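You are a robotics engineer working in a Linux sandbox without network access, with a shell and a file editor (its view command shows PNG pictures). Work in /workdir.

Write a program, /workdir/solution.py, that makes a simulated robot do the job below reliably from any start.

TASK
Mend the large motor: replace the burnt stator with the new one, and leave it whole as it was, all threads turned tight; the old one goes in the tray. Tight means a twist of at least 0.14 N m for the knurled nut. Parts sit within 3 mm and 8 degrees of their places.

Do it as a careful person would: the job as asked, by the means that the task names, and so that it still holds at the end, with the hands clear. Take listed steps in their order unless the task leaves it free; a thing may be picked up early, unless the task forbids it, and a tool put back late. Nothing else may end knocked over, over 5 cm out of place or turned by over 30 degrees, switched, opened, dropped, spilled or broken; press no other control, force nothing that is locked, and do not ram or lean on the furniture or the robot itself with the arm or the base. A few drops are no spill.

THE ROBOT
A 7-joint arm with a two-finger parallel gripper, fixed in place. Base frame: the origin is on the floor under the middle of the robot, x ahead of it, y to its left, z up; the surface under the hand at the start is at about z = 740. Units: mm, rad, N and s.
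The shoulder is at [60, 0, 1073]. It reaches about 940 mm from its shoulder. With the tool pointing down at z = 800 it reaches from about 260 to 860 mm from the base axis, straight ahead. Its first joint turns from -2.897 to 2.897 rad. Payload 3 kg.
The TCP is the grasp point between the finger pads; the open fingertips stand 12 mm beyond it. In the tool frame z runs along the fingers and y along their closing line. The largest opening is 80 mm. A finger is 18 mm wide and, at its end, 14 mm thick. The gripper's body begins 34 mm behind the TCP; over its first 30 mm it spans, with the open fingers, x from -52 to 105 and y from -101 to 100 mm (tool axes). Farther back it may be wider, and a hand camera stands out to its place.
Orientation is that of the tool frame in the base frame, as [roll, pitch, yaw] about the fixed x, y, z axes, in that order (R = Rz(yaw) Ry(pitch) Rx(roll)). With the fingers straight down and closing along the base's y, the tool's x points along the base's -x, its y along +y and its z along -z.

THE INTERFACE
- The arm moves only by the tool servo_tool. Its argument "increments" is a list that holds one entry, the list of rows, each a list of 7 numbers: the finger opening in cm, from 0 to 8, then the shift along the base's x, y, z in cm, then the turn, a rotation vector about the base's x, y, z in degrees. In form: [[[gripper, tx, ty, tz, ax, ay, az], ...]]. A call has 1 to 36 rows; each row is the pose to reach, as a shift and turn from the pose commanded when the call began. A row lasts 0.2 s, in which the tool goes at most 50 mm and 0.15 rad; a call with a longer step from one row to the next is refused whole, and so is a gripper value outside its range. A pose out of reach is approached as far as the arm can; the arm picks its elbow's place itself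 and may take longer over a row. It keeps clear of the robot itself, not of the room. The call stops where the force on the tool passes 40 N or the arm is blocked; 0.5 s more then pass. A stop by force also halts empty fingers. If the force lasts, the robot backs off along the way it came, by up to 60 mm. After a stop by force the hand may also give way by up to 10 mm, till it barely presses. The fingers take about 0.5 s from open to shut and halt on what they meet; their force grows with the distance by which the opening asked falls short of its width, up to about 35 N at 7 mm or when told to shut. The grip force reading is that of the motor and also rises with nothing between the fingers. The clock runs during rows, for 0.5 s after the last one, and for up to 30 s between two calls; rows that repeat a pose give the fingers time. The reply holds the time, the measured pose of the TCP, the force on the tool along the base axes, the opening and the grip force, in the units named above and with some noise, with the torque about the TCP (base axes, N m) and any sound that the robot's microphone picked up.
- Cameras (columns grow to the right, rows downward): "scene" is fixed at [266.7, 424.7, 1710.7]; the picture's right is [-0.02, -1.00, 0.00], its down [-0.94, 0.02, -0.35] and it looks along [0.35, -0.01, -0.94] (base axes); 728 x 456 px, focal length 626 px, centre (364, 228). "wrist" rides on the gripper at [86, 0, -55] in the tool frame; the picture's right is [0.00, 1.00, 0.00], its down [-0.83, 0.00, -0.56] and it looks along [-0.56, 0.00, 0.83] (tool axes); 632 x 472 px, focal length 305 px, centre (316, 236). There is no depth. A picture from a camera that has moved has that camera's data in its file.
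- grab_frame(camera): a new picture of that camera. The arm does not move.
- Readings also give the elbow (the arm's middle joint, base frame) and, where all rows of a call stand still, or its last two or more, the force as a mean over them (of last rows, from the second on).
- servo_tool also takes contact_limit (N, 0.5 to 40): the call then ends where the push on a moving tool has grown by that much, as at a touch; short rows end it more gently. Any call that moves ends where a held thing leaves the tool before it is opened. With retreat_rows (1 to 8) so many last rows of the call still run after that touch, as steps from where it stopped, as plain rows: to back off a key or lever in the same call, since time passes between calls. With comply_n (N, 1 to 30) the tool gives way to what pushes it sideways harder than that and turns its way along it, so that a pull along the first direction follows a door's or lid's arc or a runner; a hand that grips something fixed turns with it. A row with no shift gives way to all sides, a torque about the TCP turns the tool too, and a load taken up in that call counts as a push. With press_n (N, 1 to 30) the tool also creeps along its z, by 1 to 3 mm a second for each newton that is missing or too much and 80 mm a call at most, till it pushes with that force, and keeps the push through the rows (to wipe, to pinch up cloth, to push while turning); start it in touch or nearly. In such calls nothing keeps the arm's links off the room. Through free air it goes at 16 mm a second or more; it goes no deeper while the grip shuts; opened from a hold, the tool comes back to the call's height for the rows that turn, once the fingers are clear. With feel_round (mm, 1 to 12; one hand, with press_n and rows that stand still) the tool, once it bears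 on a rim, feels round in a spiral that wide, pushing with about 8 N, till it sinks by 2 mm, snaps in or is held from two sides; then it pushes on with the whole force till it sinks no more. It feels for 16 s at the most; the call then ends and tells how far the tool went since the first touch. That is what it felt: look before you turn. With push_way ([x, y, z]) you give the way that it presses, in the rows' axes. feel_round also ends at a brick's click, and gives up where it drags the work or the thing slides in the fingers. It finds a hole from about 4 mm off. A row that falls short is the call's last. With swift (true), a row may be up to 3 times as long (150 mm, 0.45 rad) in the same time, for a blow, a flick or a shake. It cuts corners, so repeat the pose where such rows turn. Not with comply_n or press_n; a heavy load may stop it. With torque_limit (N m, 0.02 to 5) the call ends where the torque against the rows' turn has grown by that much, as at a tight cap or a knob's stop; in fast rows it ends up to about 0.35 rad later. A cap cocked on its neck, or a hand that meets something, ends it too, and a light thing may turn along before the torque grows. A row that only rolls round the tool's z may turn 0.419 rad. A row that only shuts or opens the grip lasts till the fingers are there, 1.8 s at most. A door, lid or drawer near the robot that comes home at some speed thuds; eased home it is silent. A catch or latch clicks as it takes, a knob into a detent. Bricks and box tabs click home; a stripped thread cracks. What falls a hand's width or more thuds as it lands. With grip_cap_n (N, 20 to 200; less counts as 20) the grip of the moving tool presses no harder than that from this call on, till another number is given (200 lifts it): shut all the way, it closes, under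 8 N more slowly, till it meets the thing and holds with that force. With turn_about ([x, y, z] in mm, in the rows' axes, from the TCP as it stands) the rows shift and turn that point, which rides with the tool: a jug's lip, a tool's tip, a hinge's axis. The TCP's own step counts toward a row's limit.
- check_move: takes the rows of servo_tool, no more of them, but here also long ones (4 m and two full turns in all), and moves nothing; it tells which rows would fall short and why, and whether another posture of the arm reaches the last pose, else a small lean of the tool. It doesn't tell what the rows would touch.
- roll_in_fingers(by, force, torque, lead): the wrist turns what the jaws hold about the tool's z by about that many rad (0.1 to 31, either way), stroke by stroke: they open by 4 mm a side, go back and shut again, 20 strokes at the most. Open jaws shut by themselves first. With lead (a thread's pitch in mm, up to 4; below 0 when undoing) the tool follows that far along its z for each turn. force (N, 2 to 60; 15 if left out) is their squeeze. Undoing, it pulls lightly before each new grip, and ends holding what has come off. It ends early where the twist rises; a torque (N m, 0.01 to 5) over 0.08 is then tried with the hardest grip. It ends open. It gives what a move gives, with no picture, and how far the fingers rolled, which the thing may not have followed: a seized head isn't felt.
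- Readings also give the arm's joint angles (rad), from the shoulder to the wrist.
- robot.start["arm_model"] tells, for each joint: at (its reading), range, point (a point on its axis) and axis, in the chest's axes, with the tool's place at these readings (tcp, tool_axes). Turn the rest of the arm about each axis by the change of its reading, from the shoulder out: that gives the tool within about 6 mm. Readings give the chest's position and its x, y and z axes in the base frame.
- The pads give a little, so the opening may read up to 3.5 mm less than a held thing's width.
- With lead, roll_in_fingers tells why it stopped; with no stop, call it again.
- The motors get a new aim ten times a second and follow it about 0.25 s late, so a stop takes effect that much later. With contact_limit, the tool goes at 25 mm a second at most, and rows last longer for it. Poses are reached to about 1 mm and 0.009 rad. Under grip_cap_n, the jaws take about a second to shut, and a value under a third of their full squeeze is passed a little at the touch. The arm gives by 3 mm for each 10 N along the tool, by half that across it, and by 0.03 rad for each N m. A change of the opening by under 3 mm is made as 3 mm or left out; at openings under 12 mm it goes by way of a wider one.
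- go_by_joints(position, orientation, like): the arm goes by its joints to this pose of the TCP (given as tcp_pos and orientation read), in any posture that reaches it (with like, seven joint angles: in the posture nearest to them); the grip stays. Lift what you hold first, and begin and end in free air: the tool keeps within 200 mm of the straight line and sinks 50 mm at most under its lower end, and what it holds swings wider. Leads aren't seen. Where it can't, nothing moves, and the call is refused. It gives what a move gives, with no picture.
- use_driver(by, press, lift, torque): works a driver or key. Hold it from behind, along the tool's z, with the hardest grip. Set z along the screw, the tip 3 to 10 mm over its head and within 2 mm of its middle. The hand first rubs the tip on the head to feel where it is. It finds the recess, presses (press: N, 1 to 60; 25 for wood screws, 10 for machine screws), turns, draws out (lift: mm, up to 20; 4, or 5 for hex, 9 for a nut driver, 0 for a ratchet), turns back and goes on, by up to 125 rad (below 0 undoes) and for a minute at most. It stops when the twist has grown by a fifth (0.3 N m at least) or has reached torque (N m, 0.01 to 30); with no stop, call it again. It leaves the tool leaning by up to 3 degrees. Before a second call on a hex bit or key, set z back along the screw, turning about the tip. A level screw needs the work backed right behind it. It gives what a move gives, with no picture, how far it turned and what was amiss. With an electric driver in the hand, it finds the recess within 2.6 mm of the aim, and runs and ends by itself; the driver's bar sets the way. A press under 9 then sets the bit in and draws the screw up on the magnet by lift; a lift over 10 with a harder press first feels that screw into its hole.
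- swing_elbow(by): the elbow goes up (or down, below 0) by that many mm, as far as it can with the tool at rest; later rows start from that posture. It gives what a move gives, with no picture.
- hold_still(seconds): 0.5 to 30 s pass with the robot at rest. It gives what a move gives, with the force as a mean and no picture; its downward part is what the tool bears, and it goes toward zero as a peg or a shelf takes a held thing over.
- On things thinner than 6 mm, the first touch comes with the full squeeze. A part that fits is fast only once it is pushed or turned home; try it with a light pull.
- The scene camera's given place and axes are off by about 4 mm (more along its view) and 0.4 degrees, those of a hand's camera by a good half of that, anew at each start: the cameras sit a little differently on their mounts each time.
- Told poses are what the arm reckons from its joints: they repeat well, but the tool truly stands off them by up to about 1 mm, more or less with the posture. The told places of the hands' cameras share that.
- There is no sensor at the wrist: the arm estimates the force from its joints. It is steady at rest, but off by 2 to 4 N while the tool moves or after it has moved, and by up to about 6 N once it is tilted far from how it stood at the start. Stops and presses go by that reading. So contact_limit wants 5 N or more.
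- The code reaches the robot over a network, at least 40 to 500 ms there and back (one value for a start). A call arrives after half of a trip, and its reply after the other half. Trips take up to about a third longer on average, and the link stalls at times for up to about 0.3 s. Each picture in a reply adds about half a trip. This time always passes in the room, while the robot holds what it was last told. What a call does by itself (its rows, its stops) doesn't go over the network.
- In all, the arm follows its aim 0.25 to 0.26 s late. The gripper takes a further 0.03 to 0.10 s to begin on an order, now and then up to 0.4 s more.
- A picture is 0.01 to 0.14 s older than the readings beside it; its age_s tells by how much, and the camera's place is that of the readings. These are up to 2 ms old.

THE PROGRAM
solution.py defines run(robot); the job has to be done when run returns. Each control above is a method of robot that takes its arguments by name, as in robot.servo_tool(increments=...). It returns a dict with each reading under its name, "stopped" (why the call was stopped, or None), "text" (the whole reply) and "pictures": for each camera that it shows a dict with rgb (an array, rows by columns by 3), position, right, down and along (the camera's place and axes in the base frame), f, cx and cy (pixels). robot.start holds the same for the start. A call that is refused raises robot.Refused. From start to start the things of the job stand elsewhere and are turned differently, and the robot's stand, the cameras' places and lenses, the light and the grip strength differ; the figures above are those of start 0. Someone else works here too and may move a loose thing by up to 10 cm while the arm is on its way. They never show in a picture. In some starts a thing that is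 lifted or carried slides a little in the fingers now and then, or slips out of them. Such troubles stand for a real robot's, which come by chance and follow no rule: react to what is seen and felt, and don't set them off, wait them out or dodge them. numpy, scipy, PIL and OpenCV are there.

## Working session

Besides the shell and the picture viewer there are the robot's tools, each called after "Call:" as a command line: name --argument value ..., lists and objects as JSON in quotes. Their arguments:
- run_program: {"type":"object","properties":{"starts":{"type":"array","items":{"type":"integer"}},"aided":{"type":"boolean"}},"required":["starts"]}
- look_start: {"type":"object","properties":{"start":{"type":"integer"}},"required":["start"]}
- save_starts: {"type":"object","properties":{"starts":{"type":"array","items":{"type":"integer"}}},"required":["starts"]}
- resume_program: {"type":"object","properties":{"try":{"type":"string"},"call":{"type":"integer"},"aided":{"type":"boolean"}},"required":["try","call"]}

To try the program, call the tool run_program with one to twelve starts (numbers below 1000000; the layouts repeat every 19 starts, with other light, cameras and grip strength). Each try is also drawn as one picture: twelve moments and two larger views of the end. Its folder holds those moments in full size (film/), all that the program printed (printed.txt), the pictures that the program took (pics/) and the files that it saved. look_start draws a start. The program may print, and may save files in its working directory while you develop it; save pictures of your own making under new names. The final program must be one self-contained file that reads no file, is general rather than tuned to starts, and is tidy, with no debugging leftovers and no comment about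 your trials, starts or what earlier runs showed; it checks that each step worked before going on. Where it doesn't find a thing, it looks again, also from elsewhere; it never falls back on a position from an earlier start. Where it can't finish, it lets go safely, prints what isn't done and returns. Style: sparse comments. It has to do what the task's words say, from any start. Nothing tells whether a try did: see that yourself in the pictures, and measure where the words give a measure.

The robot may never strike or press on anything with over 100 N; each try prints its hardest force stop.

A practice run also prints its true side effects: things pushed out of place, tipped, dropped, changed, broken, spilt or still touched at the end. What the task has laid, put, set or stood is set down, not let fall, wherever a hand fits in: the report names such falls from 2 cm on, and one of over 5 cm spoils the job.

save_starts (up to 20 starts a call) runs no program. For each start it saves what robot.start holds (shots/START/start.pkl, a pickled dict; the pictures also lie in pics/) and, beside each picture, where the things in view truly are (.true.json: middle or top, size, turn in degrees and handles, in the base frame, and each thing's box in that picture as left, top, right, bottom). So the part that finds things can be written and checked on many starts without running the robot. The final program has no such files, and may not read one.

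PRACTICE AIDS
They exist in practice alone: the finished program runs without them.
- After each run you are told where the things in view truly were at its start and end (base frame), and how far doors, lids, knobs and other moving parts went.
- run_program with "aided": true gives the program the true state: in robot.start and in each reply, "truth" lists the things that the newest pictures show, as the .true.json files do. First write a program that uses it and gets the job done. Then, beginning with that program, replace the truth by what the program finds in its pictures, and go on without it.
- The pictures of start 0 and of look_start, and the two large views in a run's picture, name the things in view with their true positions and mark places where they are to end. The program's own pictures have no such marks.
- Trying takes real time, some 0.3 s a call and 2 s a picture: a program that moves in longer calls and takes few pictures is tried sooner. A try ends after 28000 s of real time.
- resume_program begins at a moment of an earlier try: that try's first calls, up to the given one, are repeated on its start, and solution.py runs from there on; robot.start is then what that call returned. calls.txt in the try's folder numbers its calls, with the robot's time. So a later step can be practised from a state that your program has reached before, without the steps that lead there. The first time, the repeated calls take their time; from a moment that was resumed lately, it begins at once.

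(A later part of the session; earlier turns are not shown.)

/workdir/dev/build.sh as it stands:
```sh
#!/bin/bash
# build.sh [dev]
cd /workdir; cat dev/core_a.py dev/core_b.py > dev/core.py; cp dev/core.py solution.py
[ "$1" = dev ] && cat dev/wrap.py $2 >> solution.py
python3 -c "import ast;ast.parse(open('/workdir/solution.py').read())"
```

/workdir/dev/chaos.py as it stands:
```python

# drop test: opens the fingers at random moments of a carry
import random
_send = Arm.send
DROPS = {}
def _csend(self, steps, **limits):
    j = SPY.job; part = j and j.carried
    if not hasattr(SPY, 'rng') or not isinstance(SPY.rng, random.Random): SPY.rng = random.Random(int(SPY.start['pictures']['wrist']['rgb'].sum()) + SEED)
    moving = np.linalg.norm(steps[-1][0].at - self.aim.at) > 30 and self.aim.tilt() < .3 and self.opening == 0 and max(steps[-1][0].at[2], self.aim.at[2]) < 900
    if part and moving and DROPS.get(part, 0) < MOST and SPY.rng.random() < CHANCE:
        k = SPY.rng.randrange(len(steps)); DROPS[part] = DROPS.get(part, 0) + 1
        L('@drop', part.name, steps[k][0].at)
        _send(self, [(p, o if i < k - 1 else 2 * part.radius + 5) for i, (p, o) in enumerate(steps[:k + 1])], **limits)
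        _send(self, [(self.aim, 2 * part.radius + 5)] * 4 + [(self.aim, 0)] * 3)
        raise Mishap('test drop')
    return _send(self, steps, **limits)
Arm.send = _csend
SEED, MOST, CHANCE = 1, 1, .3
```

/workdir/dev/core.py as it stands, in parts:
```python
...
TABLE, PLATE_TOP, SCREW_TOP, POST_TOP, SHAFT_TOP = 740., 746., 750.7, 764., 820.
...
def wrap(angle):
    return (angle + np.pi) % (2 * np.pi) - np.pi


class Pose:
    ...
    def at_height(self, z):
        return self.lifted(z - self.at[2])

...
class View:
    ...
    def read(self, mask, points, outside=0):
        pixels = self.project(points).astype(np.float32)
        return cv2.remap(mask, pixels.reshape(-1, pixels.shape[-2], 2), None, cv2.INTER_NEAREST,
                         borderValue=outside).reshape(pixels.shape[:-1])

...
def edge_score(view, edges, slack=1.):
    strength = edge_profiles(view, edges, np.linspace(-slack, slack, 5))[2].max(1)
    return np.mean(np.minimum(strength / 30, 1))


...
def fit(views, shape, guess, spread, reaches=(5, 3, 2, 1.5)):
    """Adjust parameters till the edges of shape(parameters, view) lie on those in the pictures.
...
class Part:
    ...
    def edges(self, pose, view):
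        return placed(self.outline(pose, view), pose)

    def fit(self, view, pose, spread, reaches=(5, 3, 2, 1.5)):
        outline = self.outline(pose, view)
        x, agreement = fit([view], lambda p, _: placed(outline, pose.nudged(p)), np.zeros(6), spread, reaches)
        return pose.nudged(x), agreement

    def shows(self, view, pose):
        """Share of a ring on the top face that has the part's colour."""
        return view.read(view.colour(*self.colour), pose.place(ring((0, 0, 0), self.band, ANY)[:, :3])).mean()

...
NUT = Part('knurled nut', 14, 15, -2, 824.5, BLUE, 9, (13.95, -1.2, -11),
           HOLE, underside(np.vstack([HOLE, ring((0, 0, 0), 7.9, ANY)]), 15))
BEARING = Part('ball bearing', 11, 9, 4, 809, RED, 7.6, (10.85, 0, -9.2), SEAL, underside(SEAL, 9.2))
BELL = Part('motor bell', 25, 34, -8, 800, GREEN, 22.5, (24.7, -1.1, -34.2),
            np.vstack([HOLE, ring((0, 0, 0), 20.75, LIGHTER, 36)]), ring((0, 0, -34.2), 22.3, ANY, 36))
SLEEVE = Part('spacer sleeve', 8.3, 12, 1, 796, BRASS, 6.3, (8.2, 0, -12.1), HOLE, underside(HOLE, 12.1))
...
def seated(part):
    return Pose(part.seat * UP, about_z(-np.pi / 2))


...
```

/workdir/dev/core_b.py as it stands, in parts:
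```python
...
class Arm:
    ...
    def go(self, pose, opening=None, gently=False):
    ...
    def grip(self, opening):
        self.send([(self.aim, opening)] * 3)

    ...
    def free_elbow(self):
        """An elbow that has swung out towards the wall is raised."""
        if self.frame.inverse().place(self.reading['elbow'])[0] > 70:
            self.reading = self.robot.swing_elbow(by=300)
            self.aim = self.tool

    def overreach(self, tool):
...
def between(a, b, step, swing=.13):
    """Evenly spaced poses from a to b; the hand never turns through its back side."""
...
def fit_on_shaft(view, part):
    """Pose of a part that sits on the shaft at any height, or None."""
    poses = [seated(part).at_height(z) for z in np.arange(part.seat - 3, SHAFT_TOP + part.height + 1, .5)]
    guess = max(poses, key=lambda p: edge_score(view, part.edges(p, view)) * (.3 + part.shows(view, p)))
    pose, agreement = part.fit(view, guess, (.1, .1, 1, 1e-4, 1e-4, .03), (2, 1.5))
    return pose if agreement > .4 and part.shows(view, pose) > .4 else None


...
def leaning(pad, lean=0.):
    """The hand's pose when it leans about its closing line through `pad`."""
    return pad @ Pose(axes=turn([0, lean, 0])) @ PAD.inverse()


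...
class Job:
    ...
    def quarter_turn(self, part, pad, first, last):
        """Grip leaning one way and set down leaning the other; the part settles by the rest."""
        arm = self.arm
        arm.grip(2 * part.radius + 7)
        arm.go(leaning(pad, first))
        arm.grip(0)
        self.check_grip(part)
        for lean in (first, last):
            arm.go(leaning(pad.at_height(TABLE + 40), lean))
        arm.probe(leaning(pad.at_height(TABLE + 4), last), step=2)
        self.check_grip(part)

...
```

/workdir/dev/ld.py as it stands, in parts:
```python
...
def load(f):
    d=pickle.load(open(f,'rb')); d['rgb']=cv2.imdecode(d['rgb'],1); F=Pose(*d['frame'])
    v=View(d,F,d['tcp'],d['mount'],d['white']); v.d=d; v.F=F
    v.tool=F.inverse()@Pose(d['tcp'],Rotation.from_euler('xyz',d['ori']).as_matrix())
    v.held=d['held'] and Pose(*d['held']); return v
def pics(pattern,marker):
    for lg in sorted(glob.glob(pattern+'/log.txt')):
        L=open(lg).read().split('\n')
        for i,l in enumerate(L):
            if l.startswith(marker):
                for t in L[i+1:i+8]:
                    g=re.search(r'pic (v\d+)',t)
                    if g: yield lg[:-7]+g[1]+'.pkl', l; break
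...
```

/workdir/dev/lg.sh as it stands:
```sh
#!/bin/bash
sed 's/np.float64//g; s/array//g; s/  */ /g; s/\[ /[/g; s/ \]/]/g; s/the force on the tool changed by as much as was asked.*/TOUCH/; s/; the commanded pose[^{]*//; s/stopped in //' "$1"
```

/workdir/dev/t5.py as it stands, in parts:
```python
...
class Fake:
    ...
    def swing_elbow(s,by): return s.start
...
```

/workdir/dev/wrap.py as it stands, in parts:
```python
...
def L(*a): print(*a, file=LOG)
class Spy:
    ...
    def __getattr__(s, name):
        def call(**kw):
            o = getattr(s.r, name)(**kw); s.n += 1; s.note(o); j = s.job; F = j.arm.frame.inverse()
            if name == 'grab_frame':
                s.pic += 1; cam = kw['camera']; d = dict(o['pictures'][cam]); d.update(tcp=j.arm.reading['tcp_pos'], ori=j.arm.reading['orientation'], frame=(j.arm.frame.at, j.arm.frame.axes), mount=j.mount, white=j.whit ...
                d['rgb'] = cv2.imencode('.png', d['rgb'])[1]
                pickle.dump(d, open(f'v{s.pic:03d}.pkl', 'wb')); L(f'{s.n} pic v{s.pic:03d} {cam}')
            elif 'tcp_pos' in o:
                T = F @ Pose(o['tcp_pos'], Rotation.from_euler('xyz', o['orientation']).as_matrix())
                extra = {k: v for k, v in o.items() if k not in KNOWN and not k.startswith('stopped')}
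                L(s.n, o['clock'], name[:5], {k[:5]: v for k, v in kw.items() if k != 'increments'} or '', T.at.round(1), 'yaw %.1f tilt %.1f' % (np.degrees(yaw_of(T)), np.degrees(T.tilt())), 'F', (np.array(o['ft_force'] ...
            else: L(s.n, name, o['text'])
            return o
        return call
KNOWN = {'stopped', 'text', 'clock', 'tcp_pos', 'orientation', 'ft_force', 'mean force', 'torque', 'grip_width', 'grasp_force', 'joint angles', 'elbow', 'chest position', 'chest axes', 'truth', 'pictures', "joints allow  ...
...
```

```bash
cd /workdir; dev/lg.sh runs/026_start16/log.txt | grep -n "^9[0-9] \|^2[2-4][0-9] " | cut -c1-220; echo; dev/lg.sh runs/026_start15/log.txt | awk '/elb (8|9)[0-9]|elb 1[0-9][0-9]/' | cut -c1-200; dev/lg.sh runs/026_start15/log.txt | grep -B6 -A3 "^204 " | cut -c1-250
```

```text
160:90 pic v012 wrist
162:91 178.6 servo {'conta': 6} [-23.7 -174.3 752.9] yaw -0.1 tilt 0.1 F [-2.9 -0.9 -1.5] Tz -0.06 w 44.0 elb -45 
163:92 179.9 servo [-23.7 -174.3 752.8] yaw -0.1 tilt 0.1 F [-3.1 -0.6 -1.7] Tz -0.06 w 27.0 elb -45 
164:93 181.5 servo [-22.8 -174.6 850.1] yaw -0.1 tilt 0.1 F [-0.3 -1.9 -1.8] Tz -0.02 w 27.0 elb -27 
166:94 182.9 servo [-20.2 -100.1 850.6] yaw -0.1 tilt 0.1 F [-1.5 -3.1 -0.6] Tz 0.03 w 27.0 elb -40 
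167:95 pic v013 wrist
168:96 184.5 servo [-19.9 -101. 776.6] yaw -0.1 tilt 0.1 F [-0.9 -2.1 -0.1] Tz 0.1 w 27.0 elb -55 
169:97 187.2 servo {'conta': 6} [-20.4 -100.1 752.8] yaw -0.1 tilt 0.0 F [-1.8 -4.1 3.] Tz 0.04 w 27.0 elb -55 row 11: the force on the tool passed its limit at 40 N (the readings are from after the stop); the 
170:98 188.4 servo [-20.4 -100.3 752.9] yaw -0.1 tilt 0.0 F [-1.2 -3.5 1.1] Tz 0.04 w 44.0 elb -55 
171:99 190.0 servo [-20.6 -100.5 849.4] yaw 0.0 tilt 0.0 F [0.4 -3.4 -0.8] Tz 0.05 w 44.0 elb -42 
368:220 389.2 servo {'conta': 20} [-188.2 -157.1 869.5] yaw 82.9 tilt 0.1 F [-2. -1.8 -2.1] Tz -0.03 w 9.9 elb -49 
373:221 391.0 servo [-168.6 -172.8 849.] yaw 51.9 tilt 0.2 F [-1.8 -2.1 0.1] Tz 0.1 w 9.9 elb -47 
374:222 pic v031 wrist
379:223 393.6 servo [-130.5 -240.2 999.4] yaw 0.1 tilt 0.2 F [-1.8 -1.1 -0.3] Tz 0.02 w 9.9 elb -45 
380:224 pic v032 wrist
381:225 396.5 servo [-255.9 -164.9 849.2] yaw 68.4 tilt 0.1 F [0.1 -3. -0.1] Tz 0.04 w 33.0 elb -66 
382:226 397.7 servo [-255.3 -164.7 789.6] yaw 68.3 tilt 0.1 F [-1.3 -2.4 1.1] Tz 0.03 w 33.0 elb -76 
383:227 pic v033 wrist
385:228 400.2 servo {'conta': 6} [-255.9 -164.6 753.8] yaw 68.3 tilt 0.0 F [-1.7 -2.8 0.] Tz 0.09 w 33.0 elb -88 
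386:229 401.6 servo [-255.8 -164.7 753.8] yaw 68.3 tilt 0.0 F [-1.3 -2.5 -0.2] Tz 0.09 w 15.0 elb -88 
387:230 403.2 servo [-255.4 -164.7 849.2] yaw 68.3 tilt 0.0 F [-0.5 -3.7 -1.] Tz -0.11 w 15.0 elb -64 
389:231 404.6 servo [-199.5 -200.6 849.1] yaw 86.7 tilt 0.2 F [-2.8 -0.9 -1.6] Tz 0.11 w 15.0 elb -51 
390:232 pic v034 wrist
391:233 406.1 servo [-200.2 -200.1 777.6] yaw 87.3 tilt 0.1 F [-2.1 -1.8 -1.4] Tz 0.09 w 15.0 elb -60 
392:234 408.9 servo {'conta': 6} [-199.9 -199.9 753.4] yaw 87.1 tilt 0.1 F [-0.3 -4.5 1.3] Tz 0.01 w 15.0 elb -69 row 11: TOUCH
394:235 410.1 servo [-199.9 -199.9 753.4] yaw 87.1 tilt 0.1 F [-1.2 -3.3 -1.2] Tz 0.01 w 24.0 elb -70 
395:236 412.3 servo [-206.5 -199.7 756.8] yaw 86.3 tilt 48.0 F [0.6 -2.2 -2.5] Tz 0.02 w 24.0 elb -175 
396:237 413.7 servo [-206.4 -199.8 756.7] yaw 86.3 tilt 48.0 F [0.4 -2.7 -2.2] Tz 0.05 w 15.0 elb -175 
397:238 414.9 servo [-206.6 -200.1 785.1] yaw 86.3 tilt 48.0 F [0.4 -2. -3.] Tz -0.01 w 15.0 elb -164 
398:239 417.8 servo [-195.9 -199.9 787.5] yaw 86.6 tilt 31.9 F [-1.8 -1.1 -1.2] Tz 0.07 w 15.0 elb 118 
399:240 422.0 servo {'conta': 6} [-195.9 -200.3 756.9] yaw 86.6 tilt 31.8 F [-0.1 -4.1 -0.2] Tz -0.19 w 15.0 elb 114 row 18: TOUCH
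401:241 423.4 servo [-195.9 -200.3 756.9] yaw 86.6 tilt 31.8 F [0. -4.1 -0.1] Tz -0.19 w 29.0 elb 114 
402:242 425.0 servo [-197.2 -200.6 849.7] yaw 86.9 tilt 32.0 F [-3. -2.1 -0.2] Tz -0.1 w 29.0 elb 129 {'the forearm leant on something, up to 18 N': ''}
403:243 427.0 servo [-209.2 -201. 850.5] yaw 86.5 tilt 32.0 F [-1.6 -1.9 -0.3] Tz -0.06 w 29.0 elb 122 row 2: the arm was blocked{'the forearm leant on something, up to 39 N': '', 'hardest press of base, trunk or arm so 
407:244 428.4 servo [-209.2 -201. 850.6] yaw 86.6 tilt 32.0 F [-1.6 -2. -0.3] Tz -0.06 w 39.0 elb 122 {'hardest press of base, trunk or arm so far': '36 N'}
408:245 430.0 servo {'conta': 20} [-209.1 -200.9 869.9] yaw 86.6 tilt 32.0 F [-1.1 -1.5 -1.1] Tz 0.1 w 39.0 elb 127 {'hardest press of base, trunk or arm so far': '36 N'}
409:246 432.4 swing {'by': 300} [-209.2 -201.1 869.8] yaw 86.6 tilt 32.0 F [-1.3 -1.7 0.4] Tz 0.17 w 39.0 elb -36 {'out of reach, approached as far as the arm can': 'row 1', 'hardest press of base, trunk or arm so far': 
414:247 437.6 servo [-221.8 -215.1 850.] yaw -51.9 tilt 0.0 F [0.2 -2.2 -1.7] Tz 0.0 w 39.0 elb -109 {'hardest press of base, trunk or arm so far': '36 N'}
415:248 pic v035 wrist
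420:249 440.2 servo [-203.7 -199.9 850.2] yaw -0.2 tilt 0.1 F [-1.7 -2.4 -0.5] Tz 0.03 w 33.0 elb -101 {'hardest press of base, trunk or arm so far': '36 N'}

150 301.8 servo [-195.4 -200.3 786.4] yaw 83.4 tilt 32.0 F [-0.3 -1.1 -2.3] Tz -0.04 w 49.6 elb 110 
151 304.3 servo {'conta': 6} [-196. -200.5 774.2] yaw 83.4 tilt 32.0 F [0.8 -0.4 0.7] Tz 0.13 w 49.6 elb 109 row 9: TOUCH
152 305.8 servo [-196. -200.5 774.2] yaw 83.4 tilt 32.0 F [0.9 -0.5 0.5] Tz 0.11 w 57.4 elb 109 
156 314.7 servo [-190.9 -201.1 786.3] yaw 84.3 tilt 31.9 F [-1.5 0.1 -1.8] Tz 0.11 w 49.0 elb 100 
157 317.8 servo {'conta': 6} [-191.6 -200.9 768.4] yaw 84.3 tilt 31.9 F [-1.8 -1.1 1.2] Tz 0.12 w 49.0 elb 100 row 12: TOUCH
158 319.5 servo [-191.6 -200.9 768.4] yaw 84.3 tilt 31.9 F [-1.7 -1. 0.7] Tz 0.11 w 61.9 elb 100 
159 321.3 servo [-191.2 -201.4 849.3] yaw 84.3 tilt 31.9 F [-0.1 0.1 -0.7] Tz -0.03 w 61.9 elb 98 
199 395.2 servo [-152. -163.8 752.6] yaw 0.1 tilt 0.2 F [0.8 -0.5 0.7] Tz 0.3 w 15.7 elb -70 
200 396.9 servo [-151.8 -164.1 849.6] yaw 0.1 tilt 0.1 F [0.8 -0.4 -2.1] Tz -0.23 w 15.7 elb -54 
>> park spacer sleeve
201 399.4 servo [27.9 -132.8 849.2] yaw 0.1 tilt 0.1 F [-0.5 -1.9 -0.3] Tz 0.07 w 15.7 elb -4 
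202 pic v029 wrist
203 401.7 servo [27.6 -132.9 773.4] yaw 0.1 tilt 0.2 F [1.4 -1.1 0.] Tz 0.11 w 15.7 elb 2 
204 404.2 servo {'conta': 6} [27.7 -132.6 752.6] yaw 0.1 tilt 0.1 F [0.3 -0.8 -0.4] Tz -0.05 w 15.7 elb 4 row 10: the force on the tool passed its limit at 40 N (the readings are from after the stop); the 
205 405.8 servo [27.6 -132.6 752.5] yaw 0.1 tilt 0.1 F [0.3 -1.2 -0.5] Tz -0.02 w 32.8 elb 4 
206 407.7 servo [27.8 -133.3 849.6] yaw 0.1 tilt 0.1 F [0.5 -0.9 -0.6] Tz -0.16 w 32.8 elb -3 
>> pick burnt stator
```

```bash
cd /workdir; dev/lg.sh runs/026_start7/log.txt | grep -B22 -A32 "^!! check_seated" | cut -c1-210
```

```text
 plan roughly False tool yaw 0 crowd 0
315 576.7 servo [-75.6 -115. 850.7] yaw -0.2 tilt 0.3 F [0.9 -1.1 -2.] Tz -0.2 w 32.2 elb -121 
316 578.0 servo [-75.6 -114.1 789.1] yaw -0.2 tilt 0.3 F [2.3 0.4 -1.4] Tz -0.11 w 32.2 elb -58 
317 pic v047 wrist
 fit spacer sleeve [-75.71 -114.24 752.] hd -90.0 tilt 0.0 moved [0.2 0.4 0.] agree 0.97 shows 1.00 true c [-75.5 -113.7 746.] yaw 65 tilt 180
318 580.9 servo {'conta': 6} [-75.4 -114. 752.7] yaw -0.2 tilt 0.3 F [0.3 1.2 -0.2] Tz -0.02 w 32.2 elb -46 
319 582.4 servo [-75.4 -114. 752.7] yaw -0.2 tilt 0.3 F [0.3 1.2 -0.2] Tz -0.01 w 15.1 elb -46 
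320 584.1 servo [-75.8 -114.1 850.4] yaw -0.2 tilt 0.3 F [1.6 0.2 -1.3] Tz -0.23 w 15.1 elb -117 
>> slide_on spacer sleeve
>> carry_to_shaft spacer sleeve (([0., 0., 797.]), 'hd -90.0 tilt 0.0')
321 586.2 servo [0.2 -0.1 849.7] yaw -0.2 tilt 0.3 F [-0.1 -0.4 -3.2] Tz -0.25 w 15.1 elb -31 
322 pic v048 wrist
 fit spacer sleeve [0.21 -0.37 848.65] hd -90.2 tilt 2.7 moved [0.1 -0.3 -0.1] agree 0.84 shows 1.00 true c [-0.3 0.2 843.] yaw 65 tilt 180
 fit spacer sleeve [0.24 0.97 847.76] hd -90.2 tilt 3.0 moved [0.1 -1.9 1.1] agree 0.86 shows 1.00 true c [-0.3 0.2 843.] yaw 65 tilt 180
 slide spacer sleeve [0.26 0.05 -0.06] hd 0.0 tilt 2.9
323 590.4 servo {'conta': 6} [-0.1 0.2 796.9] yaw -0.2 tilt 0.3 F [0.7 -0.8 1.3] Tz 0.02 w 15.1 elb -10 row 16: TOUCH
324 591.9 servo [-0.1 0.2 796.9] yaw -0.2 tilt 0.3 F [0.9 -0.5 0.4] Tz 0.02 w 32.2 elb -10 
325 593.4 servo [0.2 0.2 849.7] yaw -0.2 tilt 0.3 F [0.5 -1.3 -0.7] Tz -0.14 w 32.2 elb -30 
>> check_seated spacer sleeve
326 594.5 servo [0.1 0.3 849.6] yaw -0.2 tilt 0.3 F [0.4 -1.3 -0.6] Tz -0.14 w 32.2 elb -30 
327 pic v049 wrist
 fit spacer sleeve [0.06 -0.01 796.29] hd -90.0 tilt 0.0 moved [0.1 -0. 0.3] agree 0.39 shows 0.79 true c [-0.3 0.2 790.] yaw 65 tilt 180
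!! check_seated the spacer sleeve is not on its seat
!! slide_on the spacer sleeve is not on its seat
>> back_off
328 596.6 servo [0.2 0.3 849.6] yaw -0.2 tilt 0.3 F [0.3 -1.3 -0.6] Tz -0.15 w 42.1 elb -30 
329 598.5 servo {'conta': 20} [-0. 0.2 870.3] yaw -0.2 tilt 0.3 F [1.4 0.4 -1.5] Tz -0.28 w 42.1 elb -40 
 after ('knurled ', ([-20.5, -99.8, 747.]), 'yaw', -1, 'tilt', 0) ('ball bea', ([38.5, -111.9, 744.]), 'yaw', 84, 'tilt', 0) ('motor be', ([-37.6, -171.8, 757.]), 'yaw', 0, 'tilt', 0) ('spacer s', ([-0.3, 0.2, 
>> pick spacer sleeve
>> locate spacer sleeve
330 599.6 servo [0.2 -0.3 849.9] yaw 0.3 tilt 0.4 F [1.4 0.5 0.] Tz -0.1 w 42.1 elb -30 
331 pic v050 wrist
 fit spacer sleeve [0.05 -0.01 795.23] hd -90.0 tilt 0.0 moved [0.1 -0. 0.2] agree 0.42 shows 0.79 true c [-0.3 0.2 790.] yaw 65 tilt 180
>> plan_grip spacer sleeve (([0.05, -0.01, 795.23]), 'hd -90.0 tilt 0.0')
 plan roughly False tool yaw 0 crowd 0
332 601.3 servo [0.1 -0.3 838.3] yaw 0.3 tilt 0.4 F [2. -0.7 0.9] Tz -0.09 w 32.2 elb -26 
333 604.0 servo {'conta': 6} [0.1 -0.4 797.3] yaw 0.3 tilt 0.4 F [1.3 0.5 -2.6] Tz -0.08 w 32.2 elb -9 
334 605.5 servo [0.1 -0.5 797.3] yaw 0.3 tilt 0.4 F [1.3 0.5 -2.6] Tz -0.08 w 15.1 elb -9 
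335 608.7 servo {'conta': 15} [0.6 -0.4 850.1] yaw 0.3 tilt 0.4 F [0.6 -2.1 -2.9] Tz -0.23 w 15.1 elb -30 
>> slide_on spacer sleeve
>> carry_to_shaft spacer sleeve (([0., 0., 797.]), 'hd -90.0 tilt 0.0')
336 609.8 servo [0.5 -0.3 850.] yaw 0.3 tilt 0.4 F [0.5 -2. -2.9] Tz -0.23 w 15.1 elb -30 
337 pic v051 wrist
 fit spacer sleeve [0.47 -0.11 848.68] hd -89.7 tilt 3.0 moved [0. 0.2 -0.3] agree 0.78 shows 1.00 true c [0.7 0.2 843.] yaw 66 tilt 180
 fit spacer sleeve [0.48 1.19 847.8] hd -89.7 tilt 3.2 moved [0.1 -1.5 0.8] agree 0.91 shows 1.00 true c [0.7 0.2 843.] yaw 66 tilt 180
 slide spacer sleeve [-1.49 0.05 -1.2] hd 0.0 tilt 3.0
338 612.1 servo {'conta': 6} [0.2 0.4 832.6] yaw 0.3 tilt 0.4 F [-0.7 -0.4 0.4] Tz -0.22 w 15.1 elb -23 row 6: TOUCH
339 623.2 servo {'press': 8, 'feel_': 2} [-0.2 0.4 796.9] yaw -0.1 tilt 0.1 F [1.5 -0.3 -2.] Tz -0.01 w 15.1 elb -15 row 3: it sank and bears again, or is held from two sides{'the tool went since the first touc
340 624.7 servo [-0.1 0.4 796.8] yaw -0.1 tilt 0.1 F [1.5 -0.3 -1.8] Tz -0.01 w 32.2 elb -15 
341 626.2 servo [-0.5 0.6 850.] yaw -0.1 tilt 0.0 F [0.3 -0. -2.] Tz -0.28 w 32.2 elb -36 
>> check_seated spacer sleeve
342 627.5 servo [-0.1 0.8 850.] yaw -0.1 tilt 0.0 F [0.2 0.2 -1.7] Tz -0.25 w 32.2 elb -36 
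343 pic v052 wrist
 fit spacer sleeve [-0.03 -0.01 796.68] hd -90.0 tilt 0.0 moved [-0. -0. 0.2] agree 0.62 shows 0.79 true c [-0.3 0.2 790.] yaw 67 tilt 180
>> pick motor bell
```

```bash
cd /workdir; cat > dev/st.py <<'E'
import re,glob,sys,collections
import numpy as np
S=collections.defaultdict(list)
for f in sorted(glob.glob('runs/0*/log.txt')):
    if int(f[5:8])<int(sys.argv[1]): continue
    for l in open(f):
        m=re.match(r'\s+fit (.*?) \[\s*(\S+)\s+(\S+)\s+(\S+)\s*\] hd (\S+) tilt (\S+) moved .*agree (\S+) shows (\S+) true c \[\s*(\S+)\s+(\S+)\s+(\S+)\s*\]',l)
        if not m: continue
        x,y,z,hd,t,a,s,tx,ty,tz=map(float,m.groups()[1:])
        if abs(x)<.3 and abs(y)<.3 and t<.2 and z<836:
            seat={'knurled nut':817,'ball bearing':804,'motor bell':783,'spacer sleeve':790,'new stator':771,'burnt stator':771}[m[1]]
            there=np.hypot(tx,ty)<10
            top={'knurled nut':824.5,'ball bearing':809,'motor bell':800,'spacer sleeve':796,'new stator':784,'burnt stator':784}[m[1]]
            S[m[1],there].append((a,s,z-top-(tz-seat),f[5:-8]))
for k,v in sorted(S.items()):
    A=np.array([x[:3] for x in v])
    print(k,len(v),'agree',np.percentile(A[:,0],[0,5,25,50,100]).round(2),'shows',np.percentile(A[:,1],[0,5,50,100]).round(2),'dz',np.percentile(A[:,2],[0,5,50,95,100]).round(1), min(v)[3])
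E
python3 dev/st.py 17; cat dev/ld.py
```

```text
('ball bearing', np.True_) 58 agree [0.67 0.69 0.74 0.78 0.86] shows [0.79 0.79 0.79 0.79] dz [-0.7 -0.3  0.2  0.9  1.3] 017_start5
('burnt stator', np.False_) 8 agree [0.2  0.2  0.2  0.24 0.29] shows [0.   0.01 0.12 0.25] dz [10.6 10.9 47.7 54.4 57.8] 024_start16
('burnt stator', np.True_) 30 agree [0.74 0.83 0.86 0.87 0.91] shows [0.96 0.96 1.   1.  ] dz [-1.5 -0.7  0.1  0.8  1.4] 026_start16
('knurled nut', np.True_) 91 agree [0.82 0.94 0.97 0.99 1.  ] shows [0.71 1.   1.   1.  ] dz [-0.8 -0.5  0.   0.4  0.9] 017_start9
('motor bell', np.False_) 12 agree [0.2  0.21 0.23 0.24 0.34] shows [0. 0. 0. 0.] dz [ 26.6  26.7 766.1 766.8 766.8] 018_start14
('motor bell', np.True_) 58 agree [0.46 0.49 0.65 0.7  0.8 ] shows [0.71 0.88 0.96 0.96] dz [-1.4 -0.9 -0.2  0.4  0.6] 018_start18
('new stator', np.False_) 7 agree [0.12 0.12 0.12 0.13 0.86] shows [0.   0.   0.   0.71] dz [19.2 22.1 29.3 30.7 31.1] 018_start9
('new stator', np.True_) 22 agree [0.81 0.84 0.85 0.86 0.89] shows [0.67 0.71 0.75 0.88] dz [-0.6 -0.3  0.4  0.9  1. ] 018_start14
('spacer sleeve', np.True_) 59 agree [0.39 0.53 0.62 0.66 0.81] shows [0.75 0.75 0.79 0.83] dz [-0.9 -0.5  0.3  0.9  1.1] 026_start7
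import sys,pickle,re,glob; sys.path.insert(0,'/workdir/dev')
from core import *
np.set_printoptions(precision=2,suppress=True,linewidth=200)
PARTS={p.name:p for p in (NUT,BEARING,BELL,SLEEVE,NEW,BURNT)}
def load(f):
    d=pickle.load(open(f,'rb')); d['rgb']=cv2.imdecode(d['rgb'],1); F=Pose(*d['frame'])
    v=View(d,F,d['tcp'],d['mount'],d['white']); v.d=d; v.F=F
    v.tool=F.inverse()@Pose(d['tcp'],Rotation.from_euler('xyz',d['ori']).as_matrix())
    v.held=d['held'] and Pose(*d['held']); return v
def pics(pattern,marker):
    for lg in sorted(glob.glob(pattern+'/log.txt')):
        L=open(lg).read().split('\n')
        for i,l in enumerate(L):
            if l.startswith(marker):
                for t in L[i+1:i+8]:
                    g=re.search(r'pic (v\d+)',t)
                    if g: yield lg[:-7]+g[1]+'.pkl', l; break
def tagged(pattern):
    for lg in sorted(glob.glob(pattern+'/log.txt')):
        for l in open(lg):
            g=re.match(r'@pic (\d+) (\w+ \w+) (\w+) true c \[(.*?)\] yaw (\S+) tilt (\S+)',l)
            if g: yield lg[:-7]+'v%03d.pkl'%int(g[1]), PARTS[g[2]], g[3], np.array(g[4].split(),float), float(g[5]), float(g[6])
def crop(v,c,half,n=200):
    px=v.project(np.array(c)); h=half*305/np.linalg.norm(v.eye-c); k=n/2/h
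    M=np.array([[k,0,n/2-px[0]*k],[0,k,n/2-px[1]*k]]); return cv2.warpAffine(v.d['rgb'],M,(n,n),flags=cv2.INTER_CUBIC),M
```

```bash
cd /workdir; cat > dev/t11.py <<'E'
from ld import *
import collections
NEXT={'new stator':SLEEVE,'spacer sleeve':BELL,'motor bell':BEARING,'ball bearing':NUT}
S=collections.defaultdict(list)
for f,l in pics('runs/0[12][3-8]_*','>> check_seated'):
    if int(f[5:8])<17: continue
    v=load(f); name=l[16:].strip(); part=NEXT[name]
    poses = [seated(part).at_height(z) for z in np.arange(part.seat - 3, SHAFT_TOP + part.height + 1, .5)]
    guess = max(poses, key=lambda p: edge_score(v, part.edges(p, v)) * (.3 + part.shows(v, p)))
    pose, a = part.fit(v, guess, (.1, .1, 1, 1e-4, 1e-4, .03), (2, 1.5))
    S[part.name].append((a,part.shows(v,pose),pose.at[2]-part.seat))
for k,v in S.items():
    A=np.array(v); print(k,len(A),'agree',np.percentile(A[:,0],[0,50,90,100]),'shows',np.percentile(A[:,1],[0,50,90,100]),'dz',np.percentile(A[:,2],[0,50,100]))
E
cd dev; cd ..; python3 dev/t11.py
```

```text
spacer sleeve 25 agree [0.34 0.42 0.52 0.55] shows [0. 0. 0. 0.] dz [-2.05  0.    5.42]
motor bell 26 agree [0.16 0.22 0.27 0.35] shows [0. 0. 0. 0.] dz [-3.16  0.74  2.  ]
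ball bearing 24 agree [0.11 0.21 0.31 0.33] shows [0. 0. 0. 0.] dz [2.13 3.87 5.22]
knurled nut 24 agree [0.15 0.22 0.27 0.35] shows [0. 0. 0. 0.] dz [-3.32 -2.88  1.56]
```

```bash
cd /workdir; python3 - <<'E'
p='dev/core_b.py'; s=open(p).read()
s=s.replace("return pose if agreement > .4 and part.shows(view, pose) > .4 else None","return pose if agreement > .25 and part.shows(view, pose) > .45 else None")
s=s.replace("""['elbow'])[0] > 70:
            self.reading = self.robot.swing_elbow(by=300)
            self.aim = self.tool
""","""['elbow'])[0] > 10:
            self.reading = self.robot.swing_elbow(by=300)

    def lean_to(self, pose):
        \"\"\"Leaning the hand swings the elbow, so it is done in stages.\"\"\"
        for stage in between(self.aim, pose, 100, swing=.3):
            self.go(stage)
            self.free_elbow()
""")
s=s.replace("""        arm.go(leaning(pad, first))
        arm.grip(0)""","""        arm.lean_to(leaning(pad, first))
        arm.grip(0)""")
s=s.replace("""            arm.go(leaning(pad.at_height(TABLE + 40), lean))""","""            arm.lean_to(leaning(pad.at_height(TABLE + 40), lean))""")
open(p,'w').write(s)
E
grep -n "free_elbow\|lean_to" dev/core_b.py; grep -n "hand *\.\|24[0-9] " /dev/null; dev/lg.sh runs/026_start16/log.txt | grep "^24[56] " | cut -c1-400
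```

```text
70:    def free_elbow(self):
75:    def lean_to(self, pose):
79:            self.free_elbow()
688:        arm.lean_to(leaning(pad, first))
692:            arm.lean_to(leaning(pad.at_height(TABLE + 40), lean))
795:        arm.free_elbow()
245 430.0 servo {'conta': 20} [-209.1 -200.9 869.9] yaw 86.6 tilt 32.0 F [-1.1 -1.5 -1.1] Tz 0.1 w 39.0 elb 127 {'hardest press of base, trunk or arm so far': '36 N'}
246 432.4 swing {'by': 300} [-209.2 -201.1 869.8] yaw 86.6 tilt 32.0 F [-1.3 -1.7 0.4] Tz 0.17 w 39.0 elb -36 {'out of reach, approached as far as the arm can': 'row 1', 'hardest press of base, trunk or arm so far': '36 N'}
```

```bash
cd /workdir; ls runs/026_start16 | grep -v "^v0" ; grep -n -i "swing" runs/026_start16/calls.txt | cut -c1-600; head -5 runs/026_start16/calls.txt | cut -c1-300
```

```text
calls.txt
film
film.png
log.txt
pics
printed.txt
solution.py
246:246 432.4 s swing_elbow
1 0.1 s grab_frame
2 2.4 s servo_tool
3 4.3 s servo_tool
4 6.7 s go_by_joints
5 7.7 s servo_tool
```

```bash
cd /workdir; python3 - <<'E'
p='dev/core_b.py'; s=open(p).read()
s=s.replace("""            self.reading = self.robot.swing_elbow(by=300)
""","""            self.reading = self.robot.swing_elbow(by=300)
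            self.aim = self.tool
""")
open(p,'w').write(s)
p='dev/wrap.py'; s=open(p).read()
s=s.replace("""            else: L(s.n, name, o['text'])
""","""            else: L(s.n, name, o['text'])
            if name == 'swing_elbow' and not hasattr(Spy, 'said'): Spy.said = 1; L('TEXT', repr(o['text']))
""")
open(p,'w').write(s)
E
sed -i 's/^SEED, MOST, CHANCE = .*/SEED, MOST, CHANCE = 3, 1, .3/' dev/chaos.py; dev/build.sh dev dev/chaos.py
```

```text
(no output)
```

Call:
run_program --starts '[18,15,12,2,5,10]' --aided true

```text
start 18: the program ran to its end; ended at 484 s after 260 calls; force stops 6, the hardest at 85 N; side effects: mr burnt was dropped, not set down; picture: runs/027_start18/film.png
truly, at the start (base frame, mm): new stator middle [574.0, 555.0, 752.0], turned -159.0 degrees; motor bell middle [520.0, 431.0, 783.0], turned -45.0 degrees; ball bearing middle [520.0, 431.0, 804.0], turned -45.0 degrees; knurled nut middle [520.0, 431.0, 817.0], turned -45.0 degrees; burnt stator middle [514.0, 426.0, 771.0], turned -45.0 degrees; scrap top [670.0, 365.0, 744.0], turned -41.0 degrees; yellow plug middle [257.0, 614.0, 745.0], turned -45.0 degrees; yellow plug middle [286.0, 586.0, 745.0], turned -45.0 degrees; yellow plug middle [314.0, 557.0, 745.0], turned -45.0 degrees; charging lead middle [330.0, 687.0, 743.0]; charging lead middle [358.0, 658.0, 743.0]; charging lead middle [387.0, 630.0, 743.0]
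truly, at the end (base frame, mm): new stator middle [574.0, 555.0, 752.0], turned -159.0 degrees; spacer sleeve middle [463.0, 323.0, 746.0], turned -45.0 degrees; motor bell middle [375.0, 332.0, 757.0], turned -45.0 degrees; ball bearing middle [387.0, 409.0, 744.0], turned -45.0 degrees; knurled nut middle [435.0, 374.0, 747.0], turned 1.0 degrees; burnt stator middle [552.0, 215.0, 753.0], turned 127.0 degrees; scrap top [670.0, 365.0, 744.0], turned -41.0 degrees; tray middle [670.0, 365.0, 752.0], turned -41.0 degrees; yellow plug middle [314.0, 557.0, 745.0], turned -45.0 degrees; charging lead middle [387.0, 630.0, 743.0]; yellow plug middle [286.0, 586.0, 745.0], turned -45.0 degrees
Trying again: test drop.
Trying again: test drop.
Trying again: test drop.
Trying again: test drop.
Trying again: the burnt stator was not found.
Trying again: the arm stopped on its way (stopped in row 5: the force on the tool passed its limit at 40 N (the readings are from after the stop); the commanded pose is now the measured one).
Trying again: the arm stopped on its way (stopped in row 3: the force on the tool passed its limit at 40 N (the readings are from after the stop); the commanded pose is now the measured one).
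Trying again: the burnt stator was not found.
Trying again: the arm stopped on its way (stopped in row 5: the force on the tool passed its limit at 40 N (the readings are from after the stop); the commanded pose is now the measured one).
Trying again: the arm stopped on its way (stopped in row 3: the force on the tool passed its limit at 85 N (the readings are from after the stop); the commanded pose is now the measured one).
Trying again: the burnt stator was not found.
Trying again: the arm stopped on its way (stopped in row 5: the force on the tool passed its limit at 40 N (the readings are from after the stop); the commanded pose is now the measured one).
Stopped, as a step kept going wrong. Not done: put the burnt stator in the tray; fit the new stator; fit the spacer sleeve; fit the motor bell; fit the ball bearing; screw the nut on tight; take the hand clear
clock 483.5

start 15: the program ran to its end; ended at 461 s after 267 calls; force stops 0; side effects: none; picture: runs/027_start15/film.png
truly, at the start (base frame, mm): new stator middle [561.0, 536.0, 752.0], turned -7.0 degrees; spacer sleeve middle [520.0, 431.0, 790.0], turned -45.0 degrees; motor bell middle [520.0, 431.0, 783.0], turned -45.0 degrees; ball bearing middle [520.0, 431.0, 804.0], turned -45.0 degrees; knurled nut middle [520.0, 431.0, 817.0], turned -45.0 degrees; burnt stator middle [514.0, 426.0, 771.0], turned -45.0 degrees; scrap top [556.0, 295.0, 744.0], turned -13.0 degrees; tray middle [556.0, 295.0, 752.0], turned -13.0 degrees
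truly, at the end (base frame, mm): new stator middle [561.0, 536.0, 752.0], turned -7.0 degrees; motor bell middle [519.0, 431.0, 783.0], turned -45.0 degrees; knurled nut middle [435.0, 374.0, 747.0], turned 0.0 degrees; burnt stator middle [514.0, 426.0, 771.0], turned -45.0 degrees; scrap top [556.0, 295.0, 744.0], turned -13.0 degrees; tray middle [556.0, 295.0, 752.0], turned -13.0 degrees; yellow plug middle [314.0, 557.0, 745.0], turned -45.0 degrees; charging lead middle [387.0, 630.0, 743.0]; motor leaflet middle [720.0, 689.0, 873.0], turned -42.0 degrees; yellow plug middle [459.0, 703.0, 745.0], turned -45.0 degrees; yellow plug middle [286.0, 586.0, 745.0], turned -45.0 degrees; charging lead middle [358.0, 658.0, 743.0]; yellow plug middle [431.0, 731.0, 745.0], turned -45.0 degrees; yellow plug middle [257.0, 614.0, 745.0], turned -45.0 degrees; charging lead middle [330.0, 687.0, 743.0]; yellow plug middle [403.0, 760.0, 745.0], turned -45.0 degrees
Trying again: test drop.
Trying again: the ball bearing was not found.
Trying again: the ball bearing was not found.
Trying again: the ball bearing was not found.
Trying again: the ball bearing was not found.
Trying again: the ball bearing was not found.
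Trying again: the ball bearing was not found.
Trying again: the ball bearing was not found.
Trying again: the ball bearing was not found.
Stopped, as a step kept going wrong. Not done: take off the ball bearing; take off the motor bell; take off the spacer sleeve; put the burnt stator in the tray; fit the new stator; fit the spacer sleeve; fit the motor bell; fit the ball bearing; screw the nut on tight; take the hand clear
clock 460.5

start 12: the program ran to its end; ended at 370 s after 204 calls; force stops 0; side effects: none; picture: runs/027_start12/film.png
truly, at the start (base frame, mm): new stator middle [530.0, 471.0, 752.0], turned 78.0 degrees; motor bell middle [661.0, 431.0, 783.0], turned -45.0 degrees; ball bearing middle [661.0, 431.0, 804.0], turned -45.0 degrees; knurled nut middle [661.0, 431.0, 817.0], turned -45.0 degrees; burnt stator middle [656.0, 425.0, 771.0], turned -45.0 degrees; scrap top [780.0, 356.0, 744.0], turned -41.0 degrees; yellow plug middle [455.0, 557.0, 745.0], turned -45.0 degrees; yellow plug middle [427.0, 585.0, 745.0], turned -45.0 degrees; yellow plug middle [399.0, 614.0, 745.0], turned -45.0 degrees; charging lead middle [528.0, 630.0, 743.0]; charging lead middle [500.0, 658.0, 743.0]; charging lead middle [472.0, 687.0, 743.0]
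truly, at the end (base frame, mm): new stator middle [530.0, 471.0, 752.0], turned 78.0 degrees; motor bell middle [661.0, 431.0, 783.0], turned -45.0 degrees; ball bearing middle [661.0, 431.0, 804.0], turned -45.0 degrees; burnt stator middle [656.0, 425.0, 771.0], turned -45.0 degrees; scrap top [780.0, 356.0, 744.0], turned -41.0 degrees; tray middle [780.0, 356.0, 752.0], turned -41.0 degrees; motor leaflet middle [871.0, 650.0, 873.0], turned -43.0 degrees; yellow plug middle [455.0, 557.0, 745.0], turned -45.0 degrees; charging lead middle [528.0, 630.0, 743.0]; yellow plug middle [601.0, 703.0, 745.0], turned -45.0 degrees; yellow plug middle [427.0, 585.0, 745.0], turned -45.0 degrees; charging lead middle [500.0, 658.0, 743.0]; yellow plug middle [573.0, 731.0, 745.0], turned -45.0 degrees; charging lead middle [472.0, 687.0, 743.0]; yellow plug middle [544.0, 759.0, 745.0], turned -45.0 degrees
Trying again: test drop.
Trying again: the knurled nut was not found.
Trying again: the knurled nut was not found.
Trying again: the knurled nut was not found.
Trying again: the knurled nut was not found.
Trying again: the knurled nut was not found.
Trying again: the knurled nut was not found.
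Trying again: the knurled nut was not found.
Trying again: the knurled nut was not found.
Stopped, as a step kept going wrong. Not done: take off the knurled nut; take off the ball bearing; take off the motor bell; take off the spacer sleeve; put the burnt stator in the tray; fit the new stator; fit the spacer sleeve; fit the motor bell; fit the ball bearing; screw the nut on tight; take the hand clear
clock 369.4

start 2: the program ran to its end; ended at 718 s after 368 calls; force stops 2, the hardest at 40 N; side effects: none; picture: runs/027_start2/film.png
truly, at the start (base frame, mm): new stator middle [515.0, 344.0, 752.0], turned 79.0 degrees; motor bell middle [626.0, 395.0, 783.0], turned -45.0 degrees; ball bearing middle [626.0, 395.0, 804.0], turned -45.0 degrees; knurled nut middle [626.0, 395.0, 817.0], turned -45.0 degrees; burnt stator middle [621.0, 390.0, 771.0], turned -45.0 degrees; scrap top [693.0, 292.0, 744.0], turned -67.0 degrees; yellow plug middle [420.0, 522.0, 745.0], turned -45.0 degrees; yellow plug middle [392.0, 550.0, 745.0], turned -45.0 degrees; yellow plug middle [363.0, 578.0, 745.0], turned -45.0 degrees; charging lead middle [493.0, 595.0, 743.0]; charging lead middle [465.0, 623.0, 743.0]; tray middle [693.0, 292.0, 752.0], turned -67.0 degrees; charging lead middle [436.0, 651.0, 743.0]
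truly, at the end (base frame, mm): new stator middle [621.0, 390.0, 771.0], turned -45.0 degrees; motor bell middle [626.0, 396.0, 783.0], turned -45.0 degrees; ball bearing middle [626.0, 396.0, 804.0], turned -45.0 degrees; knurled nut middle [594.0, 340.0, 747.0], turned 27.0 degrees; burnt stator middle [719.0, 338.0, 758.0], turned -5.0 degrees; scrap top [706.0, 295.0, 744.0], turned -65.0 degrees; tray middle [706.0, 295.0, 752.0], turned -65.0 degrees; yellow plug middle [420.0, 522.0, 745.0], turned -45.0 degrees; charging lead middle [493.0, 595.0, 743.0]; yellow plug middle [392.0, 550.0, 745.0], turned -45.0 degrees; charging lead middle [465.0, 623.0, 743.0]; motor leaflet middle [847.0, 617.0, 873.0], turned -45.0 degrees; yellow plug middle [566.0, 668.0, 745.0], turned -45.0 degrees; yellow plug middle [363.0, 578.0, 745.0], turned -45.0 degrees; charging lead middle [436.0, 651.0, 743.0]; yellow plug middle [537.0, 696.0, 745.0], turned -45.0 degrees
Trying again: test drop.
Trying again: test drop.
Trying again: test drop.
Trying again: the hand did not get to the burnt stator.
Trying again: the burnt stator was not found.
Trying again: the hand did not get to the burnt stator.
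The burnt stator lies in the tray as it fell.
Trying again: test drop.
Trying again: test drop.
Trying again: the hand did not get to the knurled nut.
Trying again: the hand did not get to the knurled nut.
Trying again: the hand did not get to the knurled nut.
Trying again: the hand did not get to the knurled nut.
Trying again: the hand did not get to the knurled nut.
Trying again: the hand did not get to the knurled nut.
Trying again: the hand did not get to the knurled nut.
Trying again: the hand did not get to the knurled nut.
Stopped, as a step kept going wrong. Not done: screw the nut on tight; take the hand clear
clock 717.6

start 5: the program ran to its end; ended at 529 s after 290 calls; force stops 0; side effects: none; picture: runs/027_start5/film.png
truly, at the start (base frame, mm): new stator middle [853.0, -21.0, 752.0], turned -179.0 degrees; motor bell middle [672.0, -63.0, 783.0], turned -90.0 degrees; ball bearing middle [672.0, -63.0, 804.0], turned -90.0 degrees; knurled nut middle [672.0, -63.0, 817.0], turned -90.0 degrees; burnt stator middle [665.0, -63.0, 771.0], turned -90.0 degrees; scrap top [676.0, -197.0, 744.0], turned -99.0 degrees; yellow plug middle [616.0, 252.0, 745.0], turned -90.0 degrees; yellow plug middle [616.0, 212.0, 745.0], turned -90.0 degrees; yellow plug middle [616.0, 172.0, 745.0], turned -90.0 degrees
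truly, at the end (base frame, mm): new stator middle [665.0, -63.0, 771.0], turned -90.0 degrees; spacer sleeve middle [672.0, -63.0, 790.0], turned -90.0 degrees; motor bell middle [672.0, -63.0, 783.0], turned -89.0 degrees; ball bearing middle [672.0, -63.0, 804.0], turned -90.0 degrees; knurled nut middle [672.0, -63.0, 817.0], turned 14.0 degrees; burnt stator middle [671.0, -192.0, 756.0], turned -140.0 degrees; scrap top [676.0, -197.0, 744.0], turned -99.0 degrees; tray middle [676.0, -197.0, 752.0], turned -99.0 degrees; yellow plug middle [616.0, 172.0, 745.0], turned -90.0 degrees; yellow plug middle [616.0, 212.0, 745.0], turned -90.0 degrees; charging lead middle [719.0, 172.0, 743.0]; yellow plug middle [616.0, 252.0, 745.0], turned -90.0 degrees; charging lead middle [719.0, 212.0, 743.0]; charging lead middle [719.0, 252.0, 743.0]; yellow plug middle [822.0, 172.0, 745.0], turned -90.0 degrees
Trying again: test drop.
Trying again: test drop.
Trying again: test drop.
Trying again: test drop.
Trying again: test drop.
The motor is mended.
clock 529.2

start 10: the program ran to its end; ended at 652 s after 298 calls; force stops 0; side effects: none; picture: runs/027_start10/film.png
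truly, at the start (base frame, mm): new stator middle [648.0, 401.0, 752.0], turned -163.0 degrees; motor bell middle [555.0, 325.0, 783.0], turned -45.0 degrees; ball bearing middle [555.0, 325.0, 804.0], turned -45.0 degrees; knurled nut middle [555.0, 325.0, 817.0], turned -45.0 degrees; burnt stator middle [550.0, 319.0, 771.0], turned -45.0 degrees; scrap top [637.0, 206.0, 744.0], turned -42.0 degrees; yellow plug middle [293.0, 508.0, 745.0], turned -45.0 degrees; yellow plug middle [321.0, 479.0, 745.0], turned -45.0 degrees; yellow plug middle [349.0, 451.0, 745.0], turned -45.0 degrees; charging lead middle [365.0, 581.0, 743.0]; charging lead middle [394.0, 552.0, 743.0]; charging lead middle [422.0, 524.0, 743.0]; yellow plug middle [438.0, 653.0, 745.0], turned -45.0 degrees
truly, at the end (base frame, mm): new stator middle [550.0, 319.0, 771.0], turned -45.0 degrees; spacer sleeve middle [555.0, 325.0, 790.0], turned -44.0 degrees; motor bell middle [555.0, 325.0, 783.0], turned -44.0 degrees; ball bearing middle [555.0, 325.0, 804.0], turned -45.0 degrees; knurled nut middle [555.0, 325.0, 817.0], turned -40.0 degrees; burnt stator middle [633.0, 206.0, 756.0], turned -95.0 degrees; scrap top [637.0, 206.0, 744.0], turned -42.0 degrees; tray middle [637.0, 206.0, 752.0], turned -42.0 degrees; yellow plug middle [349.0, 451.0, 745.0], turned -45.0 degrees; yellow plug middle [321.0, 479.0, 745.0], turned -45.0 degrees; charging lead middle [422.0, 524.0, 743.0]; yellow plug middle [293.0, 508.0, 745.0], turned -45.0 degrees; charging lead middle [394.0, 552.0, 743.0]; charging lead middle [365.0, 581.0, 743.0]; yellow plug middle [495.0, 597.0, 745.0], turned -45.0 degrees
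Trying again: test drop.
Trying again: test drop.
Trying again: test drop.
Trying again: test drop.
The motor is mended.
clock 652.2
```

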